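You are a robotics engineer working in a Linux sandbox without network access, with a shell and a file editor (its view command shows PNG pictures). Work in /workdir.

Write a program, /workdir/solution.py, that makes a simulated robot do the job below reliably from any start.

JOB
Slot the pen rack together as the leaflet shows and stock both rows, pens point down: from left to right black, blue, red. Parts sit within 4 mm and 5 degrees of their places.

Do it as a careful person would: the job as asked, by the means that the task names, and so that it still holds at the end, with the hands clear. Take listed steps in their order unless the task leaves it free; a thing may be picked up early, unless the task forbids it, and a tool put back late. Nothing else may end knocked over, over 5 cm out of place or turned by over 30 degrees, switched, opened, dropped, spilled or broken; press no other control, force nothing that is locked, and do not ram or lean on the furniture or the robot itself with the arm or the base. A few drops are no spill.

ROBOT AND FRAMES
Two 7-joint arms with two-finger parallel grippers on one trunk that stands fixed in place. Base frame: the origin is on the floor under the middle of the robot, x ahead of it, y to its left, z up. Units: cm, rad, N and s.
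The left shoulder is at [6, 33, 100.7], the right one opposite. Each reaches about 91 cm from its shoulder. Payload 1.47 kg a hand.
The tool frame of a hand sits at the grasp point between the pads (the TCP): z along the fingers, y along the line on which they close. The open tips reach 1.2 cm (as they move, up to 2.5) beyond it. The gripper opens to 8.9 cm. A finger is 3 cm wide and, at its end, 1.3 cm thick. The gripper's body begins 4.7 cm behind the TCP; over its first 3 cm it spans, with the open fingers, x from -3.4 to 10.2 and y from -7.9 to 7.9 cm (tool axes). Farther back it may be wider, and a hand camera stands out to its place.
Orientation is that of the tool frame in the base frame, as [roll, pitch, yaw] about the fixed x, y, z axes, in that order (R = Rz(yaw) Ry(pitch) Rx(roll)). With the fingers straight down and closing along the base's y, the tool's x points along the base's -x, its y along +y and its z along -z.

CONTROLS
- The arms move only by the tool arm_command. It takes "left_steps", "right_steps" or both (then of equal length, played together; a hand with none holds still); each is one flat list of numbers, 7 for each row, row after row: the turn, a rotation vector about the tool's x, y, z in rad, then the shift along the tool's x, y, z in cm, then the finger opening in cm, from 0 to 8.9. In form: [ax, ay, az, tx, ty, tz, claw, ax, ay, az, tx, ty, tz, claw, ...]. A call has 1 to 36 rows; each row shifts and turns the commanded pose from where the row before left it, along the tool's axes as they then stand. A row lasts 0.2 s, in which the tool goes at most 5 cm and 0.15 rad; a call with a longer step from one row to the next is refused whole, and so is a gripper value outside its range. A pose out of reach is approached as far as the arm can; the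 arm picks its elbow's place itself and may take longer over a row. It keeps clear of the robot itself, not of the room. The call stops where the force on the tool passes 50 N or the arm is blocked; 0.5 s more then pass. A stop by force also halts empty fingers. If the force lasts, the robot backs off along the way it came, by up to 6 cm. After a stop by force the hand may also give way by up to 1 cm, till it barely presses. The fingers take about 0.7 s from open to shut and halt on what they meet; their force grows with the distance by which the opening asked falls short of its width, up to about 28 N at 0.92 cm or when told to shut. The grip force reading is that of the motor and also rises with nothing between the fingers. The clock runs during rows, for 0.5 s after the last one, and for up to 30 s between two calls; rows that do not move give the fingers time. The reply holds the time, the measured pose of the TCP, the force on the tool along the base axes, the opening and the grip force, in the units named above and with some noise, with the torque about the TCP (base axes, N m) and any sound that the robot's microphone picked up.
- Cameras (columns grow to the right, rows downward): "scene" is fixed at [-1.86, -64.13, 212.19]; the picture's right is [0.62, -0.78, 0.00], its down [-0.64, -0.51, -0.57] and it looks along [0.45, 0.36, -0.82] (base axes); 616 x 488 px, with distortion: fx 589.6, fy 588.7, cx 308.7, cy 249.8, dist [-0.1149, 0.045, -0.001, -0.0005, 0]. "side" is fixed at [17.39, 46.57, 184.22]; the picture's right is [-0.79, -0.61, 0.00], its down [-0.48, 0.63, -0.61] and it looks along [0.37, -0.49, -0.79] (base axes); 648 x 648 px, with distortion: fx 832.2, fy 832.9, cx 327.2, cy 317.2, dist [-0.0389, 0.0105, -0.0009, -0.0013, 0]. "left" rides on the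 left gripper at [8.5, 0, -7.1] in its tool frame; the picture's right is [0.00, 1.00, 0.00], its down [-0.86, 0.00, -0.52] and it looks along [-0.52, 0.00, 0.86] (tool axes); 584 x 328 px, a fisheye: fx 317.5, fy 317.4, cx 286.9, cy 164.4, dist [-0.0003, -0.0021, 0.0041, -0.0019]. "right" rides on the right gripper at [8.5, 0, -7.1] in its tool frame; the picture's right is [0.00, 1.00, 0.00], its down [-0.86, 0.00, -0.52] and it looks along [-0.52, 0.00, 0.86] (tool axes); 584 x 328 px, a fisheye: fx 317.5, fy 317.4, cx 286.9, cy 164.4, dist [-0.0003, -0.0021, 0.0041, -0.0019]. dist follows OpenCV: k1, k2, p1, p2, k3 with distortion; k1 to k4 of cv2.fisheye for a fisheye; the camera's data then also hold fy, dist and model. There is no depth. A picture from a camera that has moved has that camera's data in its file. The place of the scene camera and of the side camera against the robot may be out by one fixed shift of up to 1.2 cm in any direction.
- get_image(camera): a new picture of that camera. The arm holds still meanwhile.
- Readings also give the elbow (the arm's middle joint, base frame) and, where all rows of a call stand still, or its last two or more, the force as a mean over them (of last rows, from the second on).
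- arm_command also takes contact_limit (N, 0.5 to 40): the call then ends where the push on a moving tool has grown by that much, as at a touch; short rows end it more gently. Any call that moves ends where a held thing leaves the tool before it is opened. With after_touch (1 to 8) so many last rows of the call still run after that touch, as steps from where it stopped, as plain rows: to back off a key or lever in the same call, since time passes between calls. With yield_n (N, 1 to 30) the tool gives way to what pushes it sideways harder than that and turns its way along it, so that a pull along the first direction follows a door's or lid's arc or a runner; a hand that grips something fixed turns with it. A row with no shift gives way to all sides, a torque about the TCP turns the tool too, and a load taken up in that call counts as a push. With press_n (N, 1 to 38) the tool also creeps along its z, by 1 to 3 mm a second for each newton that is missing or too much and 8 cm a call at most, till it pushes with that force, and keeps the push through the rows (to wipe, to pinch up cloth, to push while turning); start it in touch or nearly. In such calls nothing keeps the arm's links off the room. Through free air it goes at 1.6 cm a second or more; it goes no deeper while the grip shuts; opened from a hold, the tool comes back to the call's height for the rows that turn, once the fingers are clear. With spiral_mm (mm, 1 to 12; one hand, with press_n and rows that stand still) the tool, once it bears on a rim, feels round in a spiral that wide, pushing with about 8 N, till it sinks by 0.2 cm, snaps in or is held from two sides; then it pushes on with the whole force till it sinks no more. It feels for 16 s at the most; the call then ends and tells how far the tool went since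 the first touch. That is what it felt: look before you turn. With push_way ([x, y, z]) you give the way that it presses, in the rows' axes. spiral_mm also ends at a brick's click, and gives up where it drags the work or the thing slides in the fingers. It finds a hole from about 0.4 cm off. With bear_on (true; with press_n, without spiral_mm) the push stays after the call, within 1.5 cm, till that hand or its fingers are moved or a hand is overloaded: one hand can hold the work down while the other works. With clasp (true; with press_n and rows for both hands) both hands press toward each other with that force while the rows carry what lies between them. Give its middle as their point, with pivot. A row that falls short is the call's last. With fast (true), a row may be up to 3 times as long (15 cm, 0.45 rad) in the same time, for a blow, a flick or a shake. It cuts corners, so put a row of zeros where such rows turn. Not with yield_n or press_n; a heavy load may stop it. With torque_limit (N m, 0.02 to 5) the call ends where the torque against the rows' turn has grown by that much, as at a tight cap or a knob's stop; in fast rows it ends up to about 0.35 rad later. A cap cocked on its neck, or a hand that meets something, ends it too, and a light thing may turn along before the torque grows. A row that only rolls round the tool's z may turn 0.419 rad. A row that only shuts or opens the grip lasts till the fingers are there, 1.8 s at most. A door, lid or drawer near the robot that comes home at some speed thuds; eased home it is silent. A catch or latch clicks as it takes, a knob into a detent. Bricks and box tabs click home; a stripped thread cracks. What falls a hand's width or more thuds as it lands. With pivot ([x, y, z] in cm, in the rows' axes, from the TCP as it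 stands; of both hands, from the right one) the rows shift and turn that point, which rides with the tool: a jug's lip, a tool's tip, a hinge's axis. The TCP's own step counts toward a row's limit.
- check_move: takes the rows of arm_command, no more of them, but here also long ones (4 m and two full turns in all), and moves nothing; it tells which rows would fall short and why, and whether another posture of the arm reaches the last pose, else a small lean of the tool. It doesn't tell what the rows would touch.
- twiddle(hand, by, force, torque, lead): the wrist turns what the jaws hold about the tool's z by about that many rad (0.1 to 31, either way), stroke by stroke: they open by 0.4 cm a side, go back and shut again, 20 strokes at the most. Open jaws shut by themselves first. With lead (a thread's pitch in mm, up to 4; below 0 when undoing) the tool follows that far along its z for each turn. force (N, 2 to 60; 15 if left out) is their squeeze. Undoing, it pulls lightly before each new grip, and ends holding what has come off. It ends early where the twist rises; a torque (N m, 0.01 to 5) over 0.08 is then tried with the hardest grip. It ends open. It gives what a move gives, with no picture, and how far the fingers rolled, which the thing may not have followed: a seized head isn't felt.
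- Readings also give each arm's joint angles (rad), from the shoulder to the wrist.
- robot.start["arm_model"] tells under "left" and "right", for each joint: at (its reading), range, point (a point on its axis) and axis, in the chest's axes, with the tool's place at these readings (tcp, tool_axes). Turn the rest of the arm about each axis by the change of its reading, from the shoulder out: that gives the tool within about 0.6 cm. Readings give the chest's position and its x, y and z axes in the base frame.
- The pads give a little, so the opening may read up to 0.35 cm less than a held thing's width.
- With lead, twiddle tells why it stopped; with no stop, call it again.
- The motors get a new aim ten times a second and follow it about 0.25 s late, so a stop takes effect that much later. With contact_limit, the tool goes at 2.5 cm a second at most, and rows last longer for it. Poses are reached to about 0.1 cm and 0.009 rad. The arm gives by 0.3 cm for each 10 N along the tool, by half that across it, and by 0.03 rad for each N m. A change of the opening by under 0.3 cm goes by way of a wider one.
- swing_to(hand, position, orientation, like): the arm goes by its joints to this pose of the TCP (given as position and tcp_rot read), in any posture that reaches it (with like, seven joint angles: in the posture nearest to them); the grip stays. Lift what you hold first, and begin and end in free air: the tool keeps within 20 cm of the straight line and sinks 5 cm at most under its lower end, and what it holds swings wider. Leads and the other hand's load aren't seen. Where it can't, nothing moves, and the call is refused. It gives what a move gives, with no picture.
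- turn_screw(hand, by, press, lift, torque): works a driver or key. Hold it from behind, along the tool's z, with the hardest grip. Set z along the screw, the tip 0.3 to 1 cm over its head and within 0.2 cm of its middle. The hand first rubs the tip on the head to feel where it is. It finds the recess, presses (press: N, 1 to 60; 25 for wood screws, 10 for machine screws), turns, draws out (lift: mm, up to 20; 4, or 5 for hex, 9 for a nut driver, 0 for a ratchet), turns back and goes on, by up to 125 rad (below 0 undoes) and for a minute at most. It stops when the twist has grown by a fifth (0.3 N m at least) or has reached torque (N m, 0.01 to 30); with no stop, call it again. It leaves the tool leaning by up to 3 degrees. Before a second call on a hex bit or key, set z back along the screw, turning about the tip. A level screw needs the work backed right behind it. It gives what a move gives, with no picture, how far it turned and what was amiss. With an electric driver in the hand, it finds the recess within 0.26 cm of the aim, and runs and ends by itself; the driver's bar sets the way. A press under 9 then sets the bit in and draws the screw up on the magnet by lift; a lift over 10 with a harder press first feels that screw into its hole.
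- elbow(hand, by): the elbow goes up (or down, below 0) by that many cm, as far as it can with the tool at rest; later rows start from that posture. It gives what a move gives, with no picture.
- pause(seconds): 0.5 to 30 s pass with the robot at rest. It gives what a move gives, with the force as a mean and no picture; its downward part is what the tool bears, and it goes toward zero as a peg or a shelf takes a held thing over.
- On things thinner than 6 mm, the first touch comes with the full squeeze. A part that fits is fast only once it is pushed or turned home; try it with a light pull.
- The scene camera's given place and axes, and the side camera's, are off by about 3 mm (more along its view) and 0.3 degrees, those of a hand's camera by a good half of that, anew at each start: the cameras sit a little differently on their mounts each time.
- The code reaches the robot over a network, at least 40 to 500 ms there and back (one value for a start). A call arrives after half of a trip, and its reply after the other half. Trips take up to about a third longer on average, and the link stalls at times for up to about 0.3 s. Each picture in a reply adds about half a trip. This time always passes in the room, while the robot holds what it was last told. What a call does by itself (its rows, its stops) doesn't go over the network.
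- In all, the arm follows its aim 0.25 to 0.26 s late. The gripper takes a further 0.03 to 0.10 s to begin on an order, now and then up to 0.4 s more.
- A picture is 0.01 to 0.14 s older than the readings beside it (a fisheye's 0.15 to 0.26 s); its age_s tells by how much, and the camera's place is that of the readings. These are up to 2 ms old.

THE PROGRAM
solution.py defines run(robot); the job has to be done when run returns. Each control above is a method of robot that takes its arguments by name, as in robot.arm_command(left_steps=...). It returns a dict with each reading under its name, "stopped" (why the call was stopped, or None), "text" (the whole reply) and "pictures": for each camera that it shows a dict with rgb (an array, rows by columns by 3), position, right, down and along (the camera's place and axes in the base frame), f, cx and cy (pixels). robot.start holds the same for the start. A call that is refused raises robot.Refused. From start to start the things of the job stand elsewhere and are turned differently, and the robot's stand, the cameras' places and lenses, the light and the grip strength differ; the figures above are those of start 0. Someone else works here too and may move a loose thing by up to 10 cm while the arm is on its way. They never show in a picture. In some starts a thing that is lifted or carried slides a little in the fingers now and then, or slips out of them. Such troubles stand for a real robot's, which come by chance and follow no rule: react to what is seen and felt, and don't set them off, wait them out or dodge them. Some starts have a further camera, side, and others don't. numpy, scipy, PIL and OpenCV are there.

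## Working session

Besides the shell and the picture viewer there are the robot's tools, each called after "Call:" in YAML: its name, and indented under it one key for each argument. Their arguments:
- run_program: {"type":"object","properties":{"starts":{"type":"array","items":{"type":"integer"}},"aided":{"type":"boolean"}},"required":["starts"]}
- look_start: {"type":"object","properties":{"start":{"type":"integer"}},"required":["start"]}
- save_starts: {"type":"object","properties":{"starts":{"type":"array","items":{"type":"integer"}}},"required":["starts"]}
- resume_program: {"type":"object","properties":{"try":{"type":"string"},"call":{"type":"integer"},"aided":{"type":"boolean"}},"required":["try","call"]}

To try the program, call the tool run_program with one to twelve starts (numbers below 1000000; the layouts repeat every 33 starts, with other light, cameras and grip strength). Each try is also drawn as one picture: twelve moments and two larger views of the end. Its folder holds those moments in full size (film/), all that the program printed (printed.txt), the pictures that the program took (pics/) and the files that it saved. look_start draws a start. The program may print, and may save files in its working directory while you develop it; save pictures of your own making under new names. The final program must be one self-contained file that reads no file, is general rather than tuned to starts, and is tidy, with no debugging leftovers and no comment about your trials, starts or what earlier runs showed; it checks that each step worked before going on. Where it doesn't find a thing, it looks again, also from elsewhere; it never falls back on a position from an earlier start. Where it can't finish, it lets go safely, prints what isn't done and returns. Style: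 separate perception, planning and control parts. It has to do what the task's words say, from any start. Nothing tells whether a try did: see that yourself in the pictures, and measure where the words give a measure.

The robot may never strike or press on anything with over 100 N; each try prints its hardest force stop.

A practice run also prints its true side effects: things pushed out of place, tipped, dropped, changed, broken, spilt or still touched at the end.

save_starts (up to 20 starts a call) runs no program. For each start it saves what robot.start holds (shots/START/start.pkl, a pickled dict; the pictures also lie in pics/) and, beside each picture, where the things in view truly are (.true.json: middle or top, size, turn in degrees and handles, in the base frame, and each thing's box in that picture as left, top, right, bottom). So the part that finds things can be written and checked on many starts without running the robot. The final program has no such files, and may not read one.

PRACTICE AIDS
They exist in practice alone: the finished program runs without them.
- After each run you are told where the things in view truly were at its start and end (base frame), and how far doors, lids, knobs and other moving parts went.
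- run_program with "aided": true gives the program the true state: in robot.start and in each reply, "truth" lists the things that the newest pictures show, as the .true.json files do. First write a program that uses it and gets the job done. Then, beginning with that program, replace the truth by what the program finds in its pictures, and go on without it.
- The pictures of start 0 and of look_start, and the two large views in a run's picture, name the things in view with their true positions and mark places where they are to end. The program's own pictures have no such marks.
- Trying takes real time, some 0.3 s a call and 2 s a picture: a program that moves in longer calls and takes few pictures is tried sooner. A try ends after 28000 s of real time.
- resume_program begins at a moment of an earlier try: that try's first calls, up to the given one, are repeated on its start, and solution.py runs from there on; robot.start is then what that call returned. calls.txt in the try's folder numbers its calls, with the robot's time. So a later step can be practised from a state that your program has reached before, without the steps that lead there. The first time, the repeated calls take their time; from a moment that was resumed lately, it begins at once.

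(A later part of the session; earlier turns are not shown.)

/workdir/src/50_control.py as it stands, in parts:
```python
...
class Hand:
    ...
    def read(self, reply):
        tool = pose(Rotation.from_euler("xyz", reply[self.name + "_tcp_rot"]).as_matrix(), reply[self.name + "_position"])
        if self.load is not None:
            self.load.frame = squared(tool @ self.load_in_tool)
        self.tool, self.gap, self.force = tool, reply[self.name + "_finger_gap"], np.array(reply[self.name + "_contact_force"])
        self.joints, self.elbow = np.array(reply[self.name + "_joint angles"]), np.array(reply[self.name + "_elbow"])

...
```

```bash
cd /workdir; ls runs | tail -30; wc -l src/*; cat src/57_handle.py
```

```text
028_start75
028_start76
028_start77
028_start78
028_start79
028_start80
028_start81
028_start82
029_start73
029_start74
029_start75
029_start76
029_start77
029_start78
029_start79
029_start80
029_start81
029_start82
h25_start21
h25_start22
h25_start25
h25_start27
h25_start30
h25_start32
h25_start36
h25_start41
h25_start42
h25_start45
h25_start47
h25_start48
    26 src/00_head.py
   219 src/10_geometry.py
   246 src/20_shapes.py
   260 src/30_vision.py
   146 src/35_find.py
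   183 src/36_strays.py
   379 src/38_scene.py
    98 src/40_body.py
   121 src/45_plan.py
   279 src/46_grasp.py
    95 src/47_order.py
   147 src/50_control.py
   194 src/55_arms.py
   245 src/57_handle.py
   111 src/60_job.py
  2749 total
# ======================================================================
# Control: taking, passing and putting down
# ======================================================================

class Handling:
    """Grips parts and lets go of them."""

    def __init__(self, eyes):
        self.eyes, self.arms, self.scene = eyes, eyes.arms, eyes.scene

    def reach_for(self, transfer, known=()):
        """Bring the open fingers before a part, looking on the way; returns how far off they stand."""
        hand, part = transfer.hand, transfer.part
        views = [*known, *self.eyes.inspect(hand, [part], 1 if part.on_table or part.carrier else 2, known)]
        self.scene.confirm_loose(part, views)
        hand.grip(transfer.grasp.opening)
        far = RISE[part.shape] + 1.5 * (part.shape is SIDE and part.carrier is not None)
        self.arms.travel(hand, moved(transfer.tool, far * transfer.approach))
        self.scene.confirm_loose(part, views + [hand.look()])
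        return far

    def close_on(self, transfer, far):
        """Feel the way in and shut the fingers; if they don't get the part, they go back out."""
        hand, grasp, goal, approach = transfer.hand, transfer.grasp, transfer.tool, transfer.approach
        fine = grasp.opening - grasp.width < 0.8
        hand.settle(moved(goal, (0.8 if fine else far) * approach), rounds=3 if fine else 1)
        touched = hand.feel(moved(goal, 0.5 * approach), step=0.45) if grasp.deeper and not fine else False
        touched = touched or hand.feel(moved(goal, -grasp.deeper * approach), step=0.1 if fine or grasp.deeper else 0.45)
        note('at', tw(inverse(goal) @ hand.tool), touched)
        inside = (hand.tool - goal)[:3, 3] @ approach < (0.25 if fine or grasp.deeper else 0.5)
        if inside and touched and grasp.deeper:           # the tips reach further as they close
            hand.go(moved(hand.aim, (0.15 + max(0.0, fingertip(grasp.width) - fingertip(grasp.opening))) * approach), step=0.2)
        if inside:
            hand.grip(0.0)
            note('gripped', hand.gap, hand.force, tw(inverse(goal) @ hand.tool))
            if abs(hand.gap - grasp.width) <= 0.3:
                return
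            hand.grip(grasp.opening)
        hand.feel(moved(goal, far * approach), limit=8.0, step=0.3)
        raise Trouble(f"the fingers {'did not close on' if inside else 'met something on the way to'} the {transfer.part.name}")

    def grip(self, transfer, known=()):
        """Get a part between the fingers; a grasp that fails is less likely to be chosen again."""
        note('pick', transfer.part.name, transfer.hand.name, round(transfer.rating, 2), rpy(transfer.grasp.tool), transfer.grasp.width, transfer.grasp.regular, transfer.lift)
        try:
            self.close_on(transfer, self.reach_for(transfer, known))
        except Trouble:
            transfer.hand.failures.append(transfer.tool)
            raise

    def pick(self, transfer):
        """Take a part from where it stands or lies."""
        hand, part, astray = transfer.hand, transfer.part, transfer.part.astray
        self.arms.park(hand.other)
        if abs(hand.joints[2]) > 0.6:
            self.arms.park(hand)
        self.grip(transfer)
        lifted = moved(hand.aim, RISE[part.shape] * transfer.approach if transfer.lift is None else transfer.lift)
        hand.take_hold(part, transfer.grasp, transfer.frame)
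        if astray and hand.feel(lifted, limit=10.0, step=0.3):
            hand.failures.append(hand.tool)
            self.release(hand)
            raise Trouble(f"the {part.name} does not come free")
        hand.go(lifted, self.arms.above(hand, lifted), step=0.8)
        if part.shape is not PEN:
            self.scene.measure(part, [hand.look()])

    def release(self, hand):
        """Open the fingers and take them back the way they came."""
        grasp, part = hand.load.grasp, hand.let_go()
        way = part.frame[:3, :3] @ grasp.approach
        hand.grip(grasp.opening)
        hand.go(moved(hand.aim, 0.8 * way), step=0.2)
        hand.go(moved(hand.aim, (2.0 if part.shape is PLATE else 4.0) * way), step=1.0)

    def hand_over(self, giver, goals, drop):
        """Pass the held part to the other hand, with a view to its goals."""
        taker, part, old = giver.other, giver.load, giver.load.grasp
        self.arms.park(taker)
        tool, transfer = plan_handover(giver, goals, drop, self.scene.obstacles(part), self.scene.risk_at)
        note('HANDOVER', part.name, giver.name, rpy(tool))
        self.arms.travel(giver, tool)
        giver.berth = taker.berth = 0.3
        try:
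            self.grip(transfer, [giver.look()])
            way, frame = part.frame[:3, :3] @ old.approach, transfer.frame
            taker.take_hold(giver.let_go(), transfer.grasp, frame)
            taker.errand = giver.errand
            giver.grip(old.opening)
            giver.go(moved(giver.aim, 0.8 * way), step=0.2)
            giver.go(moved(giver.aim, (RISE[part.shape] - 0.8) * way), step=0.8)
            self.arms.park(giver)
        finally:
            giver.berth = taker.berth = BERTH
        if part.shape is not PEN:
            self.scene.measure(part, [taker.look()])

    def lay_down(self, hand, goal):
        """Put the held plate level on the table."""
        plate = hand.load
        self.arms.travel(hand, self.arms.above(hand, hand.tool_for(moved(goal, RISE[PLATE] * Z))))
        self.scene.confirm(plate, [hand.look()])
        hand.feel(hand.tool_for(moved(goal, 0.7 * Z)), step=0.45)
        hand.feel(hand.tool_for(moved(goal, -0.3 * Z)), step=0.12)
        note('laid', rpy(plate.frame))
        if plate.frame[2, 3] - goal[2, 3] > 0.4:
            raise Trouble("the plate met something on its way to the table")
        plate.frame = upright(plate.frame, TABLE_Z + SHEET / 2)
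        self.release(hand)
        plate.astray = False
        self.scene.confirm(plate, [hand.look()], needed=False)

    def square_up(self):
        """Push the header's edge with a fingertip till the leaning rack stands straight."""
        home, side = self.scene.home(HEADER_SEAT), np.sign(self.scene.shear)
        hand, tool = plan_nudge(self.arms.hands, home, side, self.scene.obstacles(self.scene.part_in(HEADER_SEAT)))
        beside, near, goal = (moved(tool, far * side * home[:3, 1]) for far in (RISE[HEADER], 1.2, 0.08))
        note('SQUARE', hand.name, self.scene.shear, rpy(tool))
        for each in (hand.other, hand):
            self.arms.park(each)
        hand.grip(0.0)
        self.arms.travel(hand, beside)
        hand.settle(near, rounds=3)
        hand.feel(goal, limit=2.0, step=0.1)
        hand.go(beside, step=0.5)

    def set_aside(self, hand):
        """Lower whatever a hand holds till it touches the table, and let go of it."""
        self.arms.park(hand.other)
        tool = plan_rest(hand, self.scene.bare_places(), self.scene.obstacles(hand.load))
        self.arms.travel(hand, moved(tool, 3.0 * Z))
        hand.feel(moved(tool, -1.0 * Z), step=0.2)
        self.release(hand)


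# ======================================================================
# Control: putting a part in
# ======================================================================

# Where to try in turn against an opening as seen, in cm along the base's x and y; a pen has more play than a flat part.
PROBES = [(0, 0), (0, 0), (0, 0.05), (0, -0.05), (0.06, 0), (0, 0.1), (0, -0.1), (-0.06, 0), (0, 0.15), (0, -0.15),
          (0.12, 0.04), (-0.12, -0.04), (0, 0.2), (0, -0.2)]
PEN_PROBES = [(0, 0), (0, 0), (0.18, 0), (-0.18, 0), (0, 0.18), (0, -0.18), (0.2, 0.2), (-0.2, -0.2), (0.2, -0.2), (-0.2, 0.2),
              (0.36, 0), (-0.36, 0), (0, 0.36), (0, -0.36)]
PUSHES, PEN_PUSHES = (3.0, 5.0, 8.0, 12.0), (2.5, 2.5, 4.0)      # the forces with which to push home in turn
POISED, CAUGHT, ENGAGED = -0.27, 0.35, 0.6   # depths of an end that is just over its opening, just in it and safely in it


class Insertion:
    """One hand lowers its part from over a seat into it while the other looks on.

    The ends go in one after the other, the nearer one first, which tilts the wrist toward the shoulder.
    """

    def __init__(self, eyes, hand, seat):
        self.eyes, self.scene, self.hand, self.part, self.seat, self.seen_from = eyes, eyes.scene, hand, hand.load, seat, []
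        self.place = aligned(seat.shape, seat.frame, inverse(self.scene.base.frame) @ self.part.frame)
        self.order = np.argsort(np.linalg.norm(self.scene.mouths(seat) - hand.shoulder, axis=1))
        self.ends = apply(inverse(self.place) @ seat.frame, seat.ends)[self.order]
        self.probes, self.pushes = (PEN_PROBES, PEN_PUSHES) if seat.shape is PEN else (PROBES, PUSHES)

    @property
    def home(self):
        return self.scene.base.frame @ self.place

    @property
    def mouths(self):
        return self.scene.mouths(self.seat)[self.order]

    @property
    def depths(self):
        """How far each end is in its opening."""
        return (self.mouths - apply(self.part.frame, self.ends))[:, 2]

    def watch(self, anew, needed=False):
        """Measure the part and the rack with both cameras; the free hand finds a new place if asked, or if they don't show."""
        rack = [self.scene.part_in(guide) for guide in self.seat.guides if guide] or [self.scene.base]
        for move in (anew, True, True):
            own = [self.hand.look()]
            if move:
                self.seen_from += self.eyes.inspect(self.hand.other, [self.part] + rack, 1, own + self.seen_from, lowest=82.0)
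            views = own + [self.seen_from[-1] if move else self.hand.other.look()]
            if self.scene.measure_rack(views) and self.scene.measure(self.part, views) in (True, needed or None):
                return
        raise Trouble(f"the {self.part.name} and the rack do not show as they should")

    def peck(self, depths, lead, probe):
        """Try to get the leading end into its opening; returns whether it went in untouched."""
        hand, seat, targets, order = self.hand, self.seat, self.mouths, np.arange(len(self.ends))
        inward = (0.4, -0.04)[lead] * (seat.shape is SIDE) * unit(targets[-1] - targets[0])      # short of the groove's end
        targets[lead:] += self.scene.base.frame[:3, :2] @ self.probes[probe] + inward
        start = np.where(order < lead, np.minimum(depths, ENGAGED), max(seat.entry - seat.clear, min(depths[lead], 0)) + POISED)
        start = start + (order > lead) * (POISED - ENGAGED)
        finish = np.where(order > lead, POISED, ENGAGED)
        above, inside = (hand.tool_for(line_up(self.home, self.ends, targets - np.outer(each, Z), lead)) for each in (start, finish))
        if probe:
            hand.trim(0.25)
        hand.settle(*[moved(hand.aim, 0.15 * Z)] * (probe > 0), above, rounds=1 if probe or lead else 3)
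        touched = hand.feel(inside, limit=2.0, step=0.1 if seat.shape is PEN else 0.07)
        note('peck', lead, probe, (apply(self.part.frame, self.ends) - self.mouths).dot(self.scene.base.frame[:3, :3]).ravel(), hand.force)
        return not touched

    def push_home(self, limit):
        hand, home = self.hand, self.home
        if self.part.frame[2, 3] - home[2, 3] > 0.6:
            hand.feel(hand.tool_for(moved(home, 0.4 * Z)), limit=limit, step=0.3 if self.seat.shape is PEN else 0.15)
        hand.feel(hand.tool_for(moved(home, -0.4 * Z)), limit=limit, step=0.1)
        note('home', limit, tw(inverse(home) @ self.part.frame), hand.force)

    def lower(self):
        """Look before each move, unless a pen has just found its hole, and end when the part has been pushed home."""
        probes, pushes, sure = [0] * len(self.ends), 0, False
        for attempt in range(30):
            if not sure:
                self.watch(anew=attempt % 7 == 6)
            depths, sure = self.depths, False
            lead = int((depths < CAUGHT).argmax())
            note('depths', depths)
            if depths.min() > self.seat.entry - 0.3 and pushes:
                return
            if depths.min() >= CAUGHT and pushes < len(self.pushes):
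                self.push_home(self.pushes[pushes])
                pushes += 1
                if self.seat.shape is PEN and self.depths[0] > self.seat.entry - 0.75 * POCKET_DEPTH:
                    return                   # its point is in the pocket, and too little of it shows for another look
            elif depths.min() < CAUGHT and probes[lead] < len(self.probes):
                sure = self.peck(depths, lead, probes[lead]) and self.seat.shape is PEN
                probes[lead] += 1
            else:
                break
        raise Trouble(f"the {self.seat.name} does not go in")

    def carry_out(self):
        """The way down is kept free while the other hand finds a place to look from."""
        hand = self.hand
        hand.reserved = hand.boxes(0.5).swept((self.home - self.part.frame)[2, 3] * Z).grown(0.5)
        try:
            self.watch(anew=True, needed=True)
            hover = hand.tool_for(moved(self.home, self.seat.hover * Z))
            hand.go(moved(hover, max(0.0, hand.aim[2, 3] - hover[2, 3]) * Z), hover, step=1.0)
            self.lower()
        finally:
            hand.reserved = Boxes()
```

```bash
cd /workdir; python3 - <<'E'
import re
for r in ('025_start21','026_start','027_start'):
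    import glob
    d=sorted(glob.glob('runs/'+r+'*'))[0]
    s=open(d+'/solution.py').read()
    i=s.find('class Insertion'); j=s.find('# =====',i)
    print(d); 
    if r.startswith('025') or r.startswith('026'): print(s[s.find('PROBES = '):j] if r.startswith('025') else '')
E
cat src/50_control.py
```

```text
runs/025_start21
PROBES = [(0, 0), (0, 0), (0, 0.05), (0, -0.05), (0.06, 0), (0, 0.1), (0, -0.1), (-0.06, 0), (0, 0.15), (0, -0.15),
          (0.12, 0.04), (-0.12, -0.04), (0, 0.2), (0, -0.2)]
POISED, CAUGHT, ENGAGED = -0.27, 0.35, 0.6   # depths of an end that is just over its opening, just in it and safely in it


class Insertion:
    """One hand lowers its part from over a seat into it while the other looks on.

    The ends go in one after the other, the nearer one first, which tilts the wrist toward the shoulder.
    """

    def __init__(self, eyes, hand, seat):
        self.eyes, self.scene, self.hand, self.part, self.seat, self.seen_from = eyes, eyes.scene, hand, hand.load, seat, []
        self.place = aligned(seat.shape, seat.frame, inverse(self.scene.base.frame) @ self.part.frame)
        self.order = np.argsort(np.linalg.norm(self.scene.mouths(seat) - hand.shoulder, axis=1))
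        self.ends = apply(inverse(self.place) @ seat.frame, seat.ends)[self.order]

    @property
    def home(self):
        return self.scene.base.frame @ self.place

    @property
    def mouths(self):
        return self.scene.mouths(self.seat)[self.order]

    def watch(self, anew, needed=False):
        """Measure the part and the rack with both cameras; the free hand finds a new place if asked, or if they don't show."""
        rack = [self.scene.part_in(guide) for guide in self.seat.guides if guide] or [self.scene.base]
        for move in (anew, True, True):
            own = [self.hand.look()]
            if move:
                self.seen_from += self.eyes.inspect(self.hand.other, [self.part] + rack, 1, own + self.seen_from, lowest=82.0)
            views = own + [self.seen_from[-1] if move else self.hand.other.look()]
            if self.scene.measure_rack(views) and self.scene.measure(self.part, views) in (True, needed or None):
                return
        raise Trouble(f"the {self.part.name} and the rack do not show as they should")

    def peck(self, depths, lead, probe):
        """Try to get the leading end into its opening."""
        hand, seat, targets, order = self.hand, self.seat, self.mouths, np.arange(len(self.ends))
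        inward = (0.4, -0.04)[lead] * (seat.shape is SIDE) * unit(targets[-1] - targets[0])      # short of the groove's end
        targets[lead:] += self.scene.base.frame[:3, :2] @ PROBES[probe] + inward
        start = np.where(order < lead, np.minimum(depths, ENGAGED), max(seat.entry - seat.clear, min(depths[lead], 0)) + POISED)
        start = start + (order > lead) * (POISED - ENGAGED)
        finish = np.where(order > lead, POISED, ENGAGED)
        above, inside = (hand.tool_for(line_up(self.home, self.ends, targets - np.outer(each, Z), lead)) for each in (start, finish))
        if probe:
            hand.trim(0.25)
        hand.settle(*[moved(hand.aim, 0.15 * Z)] * (probe > 0), above, rounds=1 if probe or lead else 3)
        hand.feel(inside, limit=2.0, step=0.25 if seat.shape is PEN else 0.07)
        note('peck', lead, probe, (apply(self.part.frame, self.ends) - self.mouths).dot(self.scene.base.frame[:3, :3]).ravel(), hand.force)

    def push_home(self, limit):
        hand, home = self.hand, self.home
        if self.part.frame[2, 3] - home[2, 3] > 0.6:
            hand.feel(hand.tool_for(moved(home, 0.4 * Z)), limit=limit, step=0.3 if self.seat.shape is PEN else 0.15)
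        hand.feel(hand.tool_for(moved(home, -0.4 * Z)), limit=limit, step=0.1)
        note('home', limit, tw(inverse(home) @ self.part.frame), hand.force)

    def lower(self):
        """Look before each move, and end when the part has been pushed home."""
        probes, limits = [0] * len(self.ends), [3.0, 5.0, 8.0, 12.0]
        for attempt in range(30):
            self.watch(anew=attempt % 7 == 6)
            depths = (self.mouths - apply(self.part.frame, self.ends))[:, 2]
            lead = int((depths < CAUGHT).argmax())
            note('depths', depths)
            if depths.min() > self.seat.entry - 0.3 and len(limits) < 4:
                return
            if depths.min() >= CAUGHT and limits:
                self.push_home(limits.pop(0))
            elif depths.min() < CAUGHT and probes[lead] < len(PROBES):
                self.peck(depths, lead, probes[lead])
                probes[lead] += 1
            else:
                break
        raise Trouble(f"the {self.seat.name} does not go in")

    def carry_out(self):
        hand = self.hand
        hand.reserved = hand.boxes(0.5).swept((self.home - self.part.frame)[2, 3] * Z).grown(0.5)
        try:
            self.watch(anew=True, needed=True)
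            hover = hand.tool_for(moved(self.home, self.seat.hover * Z))
            hand.go(moved(hover, max(0.0, hand.aim[2, 3] - hover[2, 3]) * Z), hover, step=1.0)
            self.lower()
        finally:
            hand.reserved = Boxes()



runs/026_start50

runs/027_start63
# ======================================================================
# Control: the hands
# ======================================================================

SHOULDERS = {"left": (6.0, 33.0, 0.0), "right": (6.0, -33.0, 0.0)}      # from the chest
BERTH = 2.0                                  # how far the arms keep off each other, unless they pass a part


class Hand:
    """One arm: its latest readings, the pose last commanded, its camera, and the thing it holds and the seat that is for."""

    def __init__(self, robot, name):
        self.robot, self.name, self.other = robot, name, None
        self.side = 1 if name == "left" else -1
        self.shoulder = np.add(robot.start["chest position"], SHOULDERS[name])
        self.load = self.errand = self.tool = None
        self.reserved = Boxes()              # room that the arm is about to need
        self.berth, self.pictures = BERTH, 0
        self.failures = []                   # tool poses at which a grasp has failed
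        self.read(robot.start)
        self.aim, self.opening = self.tool, min(self.gap, WIDE_OPEN)
        picture = robot.start["pictures"][name]
        self.camera = Camera(picture)
        self.camera_offset = (self.tool @ CAMERA)[:3, 3] - picture["position"]      # pictures against readings

    def read(self, reply):
        tool = pose(Rotation.from_euler("xyz", reply[self.name + "_tcp_rot"]).as_matrix(), reply[self.name + "_position"])
        if self.load is not None:
            self.load.frame = squared(tool @ self.load_in_tool)
        self.tool, self.gap, self.force = tool, reply[self.name + "_finger_gap"], np.array(reply[self.name + "_contact_force"])
        self.joints, self.elbow = np.array(reply[self.name + "_joint angles"]), np.array(reply[self.name + "_elbow"])

    @property
    def load_in_tool(self):
        return inverse(self.tool) @ self.load.frame

    def call(self, control, **arguments):
        try:
            reply = getattr(self.robot, control)(**arguments)
        except self.robot.Refused as refusal:
            raise Trouble(f"the {self.name} arm refused a move: {refusal}") from None
        self.read(reply)
        self.other.read(reply)
        return reply

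    def body(self, sag=0.0):
        """The arm with its load, which may hang lower by the sag."""
        load = self.load and self.load.shape.boxes.placed(self.load_in_tool).swept(-sag * self.tool[2, :3])
        return Body(self.shoulder, self.gap, load)

    def boxes(self, margin=0.0):
        """The arm and the hand as they stand, without what the hand holds."""
        return Body(self.shoulder, self.gap, margin=margin).boxes(self.tool, self.elbow)

    def let_go(self):
        """Note that the held thing is no longer in the fingers."""
        thing, self.load = self.load, None
        thing.grasp, thing.astray = None, True
        return thing

    def take_hold(self, part, grasp, frame):
        """Note that the fingers have closed on a part that stood at a pose; the pads have centred it between them."""
        offset = as_twist(inverse(self.tool @ grasp.pinch) @ frame @ grasp.tool @ grasp.pinch) * [1, 0, 1, 0, 1, 0]
        part.frame = self.tool @ grasp.pinch @ as_frame(offset) @ inverse(grasp.tool @ grasp.pinch)
        part.carrier, part.grasp, part.astray, self.load = None, grasp, False, part

    def tool_for(self, frame):
        """The tool pose that puts the held thing at a pose."""
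        return frame @ inverse(self.load_in_tool)

    def rows(self, poses):
        """The argument that takes the hand from the first pose through the others."""
        twists = [as_twist(inverse(a) @ b) for a, b in zip(poses, poses[1:])]
        return {self.name + "_steps": [float(value) for twist in twists for value in (*twist[3:], *twist[:3], self.opening)]}

    def can_pass(self, corners):
        return "would fall short" not in self.robot.check_move(**self.rows([self.aim] + corners))["text"]

    def send(self, poses, **options):
        """Play one row to each pose; returns why the arm stopped early, or None."""
        for first in range(0, len(poses), 36):
            path = [self.aim] + poses[first:first + 36]
            stopped, self.aim = self.call("arm_command", **self.rows(path), **options)["stopped"], path[-1]
            if stopped:                      # the commanded pose stays on its line, as far along as the tool got
                along = np.concatenate([line(a, b, 0.02, 0.2) for a, b in zip(path, path[1:])])
                self.aim = min(along, key=lambda frame: gap_between(frame, self.tool) @ np.array([1, 0.02]))
            if self.load is not None and (self.gap < self.load.grasp.width - 0.35 or "left the tool" in (stopped or "")):
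                lost = self.let_go()
                raise Trouble(f"the {lost.name} has left the {self.name} hand")
            if stopped:
                return stopped
        return None

    def through(self, corners, step, degrees=7.5, rests=1):
        """Row poses along straight legs through the corners, resting at each."""
        poses = [self.aim]
        for corner in corners:
            poses += list(line(poses[-1], corner, step, degrees)[1:]) + [corner] * rests
        return poses[1:]

    def go(self, *corners, step=3.0):
        """Move through free air and come to rest."""
        stopped = self.send(self.through(corners, step) + [corners[-1]])
        if stopped:
            raise Trouble(f"the {self.name} arm {stopped}")
        if gap_between(self.tool, self.aim)[0] > 2.0:
            self.aim = self.tool
            raise Trouble(f"the {self.name} arm fell short of its goal")

    def feel(self, *corners, limit=3.0, step=0.15):
        """Move slowly and stop at a touch; returns whether there was one."""
        return bool(self.send(self.through(corners, step, 1.5, rests=0), contact_limit=limit))

    def trim(self, share):
        """Take it that a share of the gap between the commanded and the measured pose will last."""
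        miss = as_twist(inverse(self.aim) @ self.tool)
        note('trim', self.tool[:3, 3] - self.aim[:3, 3], np.degrees(self.aim[:3, :3] @ miss[3:]))
        self.aim = self.aim @ as_frame(share * miss)

    def settle(self, *corners, rounds=1):
        """Creep to a nearby pose; each round averages more of the arm's error away."""
        for done in range(rounds):
            self.go(*corners[-1 if done else 0:], step=0.6)
            self.trim(0.35 if rounds == 1 else 0.8 / (done + 1))

    def grip(self, opening):
        self.opening = opening
        self.send([self.aim])

    def swing(self, target):
        """Go to a pose by the joints, into the elbow-up posture."""
        posture, way = Posture(self.shoulder, target[None]), target[:3, 3] - self.shoulder
        like = [-self.side * math.atan2(way[1], way[0]), 0.3, 0.0, 1.6, -self.side * posture.twist[0], posture.flex[0],
                self.side * posture.roll[0]]
        reply = self.call("swing_to", hand=self.name, position=target[:3, 3].tolist(), like=[float(angle) for angle in like],
                          orientation=Rotation.from_matrix(target[:3, :3]).as_euler("xyz").tolist())
        self.aim = self.tool if reply["stopped"] else target
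        if reply["stopped"]:
            raise Trouble(f"the {self.name} arm {reply['stopped']}")

    def look(self):
        picture, self.pictures = self.robot.get_image(camera=self.name)["pictures"][self.name], self.pictures + 1
        end_on = self.load if self.load is not None and self.load.shape is PEN and self.load.grasp.regular else None
        blocked = [hand.boxes(0.1) for hand in (self, self.other)] + ([] if end_on is None else [end_on.boxes.grown(0.2)])
        return View(self.camera, moved(camera_pose(picture), self.camera_offset), Boxes.joined(blocked), picture["rgb"], end_on)
```

```bash
cd /workdir; cat src/60_job.py src/55_arms.py
```

```text
# ======================================================================
# The job
# ======================================================================

PATIENCE = 7                                 # setbacks in a row, with no further part in place, before giving up
MOST_PASSES = 4                              # of a part between the hands in one go
MOST_NUDGES = 4                              # to set a leaning rack straight


class Job:
    def __init__(self, robot):
        self.scene = Scene()
        self.arms = Arms(robot, self.scene)
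        self.eyes, self.planner = Eyes(self.arms), Planner(self.scene, self.arms.hands)
        self.handling = Handling(self.eyes)
        self.setbacks = self.most_seated = self.nudges = 0

    def fetch(self):
        transfer, seat = self.planner.next_transfer()
        transfer.hand.errand = seat
        self.handling.pick(transfer)

    def deliver(self, regrasp=False):
        """Take the held part to where it should go; it changes hands till one has a grasp that will do."""
        for passes in range(MOST_PASSES + 1):
            hand = self.arms.loaded
            part, seat = hand.load, hand.errand
            goals, costs, drop = self.planner.destination(part, seat)
            suitable = part.grasp.regular and (passes or not regrasp)
            goal = self.planner.goal_for(hand, goals, costs, drop) if suitable else None
            if goal is not None:
                self.arms.park(hand.other)
                return self.handling.lay_down(hand, goal) if seat is None else self.fill(hand, seat, goal)
            if passes < MOST_PASSES:
                self.handling.hand_over(hand, goals, drop)
        raise Trouble(f"no hand gets a good grasp of the {part.name}")

    def fill(self, hand, seat, goal):
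        """Put the held part into its seat, let go, and see that it sits."""
        part, tool = hand.load, hand.tool_for(goal)
        try:
            self.arms.travel(hand, self.arms.above(hand, moved(tool, seat.hover * Z)))
            Insertion(self.eyes, hand, seat).carry_out()
        except Trouble:
            hand.failures += [tool] * (hand.load is not None)
            raise
        self.handling.release(hand)
        part.lodge(self.scene.base, seat.frame, seat)
        note('SEATED', seat.name)
        self.check([part], [each.look() for each in self.arms.hands])
        seated = len(self.scene.carried_by(self.scene.base))
        if seated > self.most_seated:
            self.most_seated, self.setbacks, hand.failures, hand.other.failures = seated, 0, [], []

    def check(self, parts, views):
        """See that the rack stands straight and that some parts sit in it."""
        self.scene.measure_rack(views)
        while self.scene.crooked and self.nudges < MOST_NUDGES:
            self.nudges += 1
            self.handling.square_up()
            views = self.eyes.look_around(self.arms.hands, [self.scene.top_plate, *parts])
            self.scene.measure_rack(views)
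            note('SQUARED', self.scene.shear)
        for seat in self.eyes.verify(parts, views):
            raise Trouble(f"the {seat.name} does not sit in its place")

    def build(self):
        """Go on from the present state to the end, and look the rack over from both sides."""
        if self.arms.loaded is not None:
            self.deliver(regrasp=self.setbacks in (3, 5))
        while self.scene.open_seats():
            self.fetch()
            self.deliver()
        parts = self.scene.carried_by(self.scene.base)
        note('AUDIT')
        self.check(parts, self.eyes.look_around(self.arms.hands, parts))

    def finish(self):
        """Let go of whatever is held, take the hands away, and tell what isn't done."""
        for hand in sorted(self.arms.hands, key=lambda hand: hand.load is None):
            with contextlib.suppress(Trouble):
                self.arms.withdraw(hand)
                if hand.load is not None:
                    self.handling.set_aside(hand)
                self.arms.park(hand)
        parts = {seat: self.scene.part_in(seat) for seat in SEATS}
        undone = [seat.name for seat, part in parts.items() if part is None or not sits(seat.shape, part.frame, self.scene.home(seat))]
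        print(f"Not in place: {', '.join(undone)}." if undone else "The rack is put together and stocked.")
        if self.scene.crooked:
            print("The rack leans to one side.")

    def work(self):
        for hand in self.arms.hands:
            with contextlib.suppress(Trouble):
                self.arms.wake(hand)
        while self.setbacks < PATIENCE:
            try:
                for hand in self.arms.hands:
                    self.arms.withdraw(hand)
                self.eyes.survey(thorough=self.setbacks > 1)
                self.build()
                break
            except Trouble as trouble:
                note('TROUBLE', trouble)
                print(f"Trouble: {trouble}.")
                self.setbacks += 1
        self.finish()


def run(robot):
    Job(robot).work()
# ======================================================================
# Control: getting about
# ======================================================================

class Arms:
    """Moves both hands among the things of the scene."""

    def __init__(self, robot, scene):
        self.scene, self.hands = scene, (Hand(robot, "left"), Hand(robot, "right"))
        self.hands[0].other, self.hands[1].other = self.hands[::-1]

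    @property
    def loaded(self):
        """The hand that holds a part, or None."""
        return next((hand for hand in self.hands if hand.load is not None), None)

    def nearest(self, thing):
        return min(self.hands, key=lambda hand: np.linalg.norm(thing.middle - hand.shoulder))

    def obstacles(self, hand):
        return Boxes.joined([self.scene.obstacles(hand.load), hand.other.boxes().grown(hand.other.berth), hand.other.reserved])

    def route(self, hand, goal):
        """A load stays low over the work place, away from the table's edges, and with room under it to slide."""
        obstacles, area = self.obstacles(hand), np.array([stand.middle for stand in self.scene.stands.values()])
        for sag, margins in ((SLIDE, (1.5, 0.8)), (SLIDE / 2, (0.8,)), (0, (0.8, 0.3))) if hand.load else ():
            router, hanging = Router(hand.body(sag), hand.aim, goal, obstacles), hand.tool[2, 3] - hand.load.boxes.lowest
            with contextlib.suppress(Blocked):
                return router.improve(*router.search(margins, area), lambda points: self.scene.risk_at(points - hanging * Z))
            note('no route with sag', sag)
        return Router(hand.body(), hand.aim, goal, obstacles).search((3.0, 1.8, 0.8, 0.3))[0]

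    def travel(self, hand, goal):
        route = self.route(hand, goal)
        if not hand.can_pass(route):
            raise Blocked(f"the {hand.name} arm cannot follow its route")
        hand.go(*route, step=4.5 if hand.load is None else 2.5)
        hand.trim(0.7)
        note(hand.name[0], 'travel', len(route), rpy(hand.tool), 'q', hand.joints)

    def above(self, hand, tool, most=SLIDE + 0.8):
        """The pose as far over a tool pose, up to a limit, as the hand can go straight."""
        steps = np.array([moved(tool, up * Z) for up in np.linspace(0, most, 7)])
        room = hand.body().assess(steps, self.obstacles(hand), 0.3)[0]
        return steps[max(0, np.cumprod(room > min(room[0] - 0.15, 0.3)).sum() - 1)]

    def park(self, hand, yielding=True):
        """Take a hand up and back, and its elbow to the top; if the other arm is in the way, that goes first."""
        home = hand_pose((41, hand.side * 42, 111), 0)
        try:
            if gap_between(hand.aim, home)[0] > 1.0:
                self.travel(hand, home)
        except Blocked:
            if not yielding:
                raise
            self.park(hand.other, False)
            self.travel(hand, home)
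        if abs(hand.joints[2]) > 0.3 and hand.load is None:
            hand.swing(home)
            note('swung', hand.joints)

    def wake(self, hand):
        """Bring a hand from wherever it starts to above the table."""
        hand.opening = WIDE_OPEN
        above = moved(hand.aim, max(0, 111 - hand.aim[2, 3]) * Z)
        hand.go(above, pose(above[:3, :3], (50, hand.side * 30, 111)), step=4.5)
        hand.swing(hand_pose((63, hand.side * 19, 108), 0, 25))

    def withdraw(self, hand):
        """After trouble, take a hand gently straight up until it is clear of everything."""
        if hand.load is None and hand.opening == 0:
            hand.grip(hand.gap + 0.3)
        steps = np.array([moved(hand.aim, up * Z) for up in np.arange(0, 9, 0.5)])
        room = hand.body().assess(steps, self.obstacles(hand), 0.1)[0]
        target = steps[np.minimum(room, 1.0).argmax()]
        if gap_between(hand.aim, target)[0] > 0.1:
            hand.feel(target, limit=8.0, step=0.3)


# ======================================================================
# Control: looking
# ======================================================================

SUSPECT, FOUND = 0.35, 0.55                  # the support that a missing part must have before a close look, and after it
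MOST_SEARCHES = 3                            # in vain, for one kind of part


class Eyes:
    """Takes the hands' cameras to where they tell most, and keeps the scene up to date."""

    def __init__(self, arms):
        self.arms, self.scene, self.hands = arms, arms.scene, arms.hands
        self.acquainted, self.sought_in_vain = False, []

    def overview(self, thorough):
        """Pictures of the whole work place, each time from a little elsewhere; a loaded hand joins in only to be thorough."""
        views = []
        for hand in self.hands:
            if hand.load is not None and not thorough:
                views.append(hand.look())
                continue
            for x, y, azimuth, tilt in ((63, 19, 0, 25), (68, 31, -25, 48)):
                offset = RANDOM.uniform((-3, -1, 0), (1, 3, 3)) * (hand.pictures > 1) + 3 * Z * (hand.load is not None)
                with contextlib.suppress(Blocked):
                    self.arms.travel(hand, hand_pose(((x, y, 108) + offset) * [1, hand.side, 1], hand.side * azimuth, tilt))
                    if hand.load is None and hand.opening < WIDE_OPEN:
                        hand.grip(WIDE_OPEN)
                views.append(hand.look())
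        return views

    def inspect(self, hand, things, count=1, known=(), with_mount=False, lowest=91.0):
        """Pictures from the places where the hand's camera adds most to what the known views tell about the things."""
        targets, views = {thing: Boxes.joined([self.scene.boxes(thing), hand.other.boxes()]) for thing in things}, []
        for _ in range(count):
            options = plan_viewpoints(hand.body(), hand.camera, hand.aim, targets, [*known, *views], self.arms.obstacles(hand), with_mount, lowest)
            for option in options[:12]:
                with contextlib.suppress(Blocked):
                    self.arms.travel(hand, option)
                    break
                note('blocked', rpy(option))
            views.append(hand.look())
        return views

    def look_around(self, hands, things, count=2, known=(), **options):
        """Pictures of things by each of some hands in turn, with the other one out of the way."""
        views = []
        for hand in hands:
            self.arms.park(hand.other)
            views += self.inspect(hand, things, count, [*known, *views], **options)
        return views

    def survey(self, thorough):
        """Find out anew how everything stands."""
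        views = self.overview(thorough)
        self.scene.survey(views)
        if not self.acquainted:
            self.get_acquainted(views)
        if self.arms.loaded is None:
            self.verify(self.scene.carried_by(self.scene.base), views)
            self.scene.strike_off([part for part in self.scene.loose() if self.scene.missing(*part.kind) < 0])      # of a wrong colour
            for kind in dict.fromkeys(seat.kind for seat in SEATS):
                while self.scene.missing(*kind) > 0 and self.sought_in_vain.count(kind) < MOST_SEARCHES:
                    if not self.search(kind, views):
                        self.sought_in_vain.append(kind)
                        break

    def get_acquainted(self, views):
        """Find the parts where they are laid out, and how the cameras sit."""
        stores = [self.scene.stands[HOLDER], self.scene.stands[PEN_BLOCK]]
        self.scene.find_plates(views)
        for stand in stores:
            self.scene.take_stock(stand, views)
        close = [view for hand in self.hands for view in self.look_around([hand], [self.scene.base], 3, with_mount=True)]
        self.scene.calibrate(views + close)
        for stand in stores:
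            closer = views + self.look_around([self.arms.nearest(stand)], self.scene.carried_by(stand) or [stand], 2, views)
            self.scene.take_stock(stand, closer)
            self.scene.confirm(stand, closer)
        self.acquainted = True

    def search(self, kind, overview):
        """Look for a missing part from ever more places; a find counts once it has had a close look."""
        fallen = let_fall(kind[0], self.scene.last_known(*kind), self.scene.boxes())
        places, looked_at, close = [Thing(kind[0], fallen, astray=True), *self.scene.stands.values()], [], []
        for _ in range(9):
            views = overview + close[-6:]
            part, support = self.scene.seek(*kind, views, [thing for thing in looked_at[-2:] if thing.astray])
            distances = [np.linalg.norm(part.middle - thing.middle) for thing in looked_at if part is not None and thing.astray]
            if support > FOUND and min(distances[-2:], default=np.inf) < 3.0:
                self.scene.enter(part, views)
                return True
            if support > FOUND or (support > SUSPECT and min(distances, default=np.inf) > 1.0):
                places.insert(0, part)
            if not places:
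                break
            looked_at.append(places.pop(0))
            hands = self.hands if looked_at[-1] is self.scene.base else [self.arms.nearest(looked_at[-1])]
            close += self.look_around(hands, looked_at[-1:], 2, views, lowest=94.0)
        return False

    def verify(self, parts, views):
        """Whether parts sit in the rack, from the top down. One that fails a closer look too is struck off, unless it bears others."""
        amiss = []
        for part in sorted(parts, key=lambda part: -SEATS.index(part.seat)):
            if self.scene.is_home(part, views) or self.scene.bears(part):
                continue
            closer = self.look_around(self.hands, [part], lowest=94.0)
            if self.scene.measure_rack(closer) and not self.scene.is_home(part, closer):
                amiss.append(part.seat)
                part.dislodge()
                self.scene.strike_off([part])
        return amiss
```

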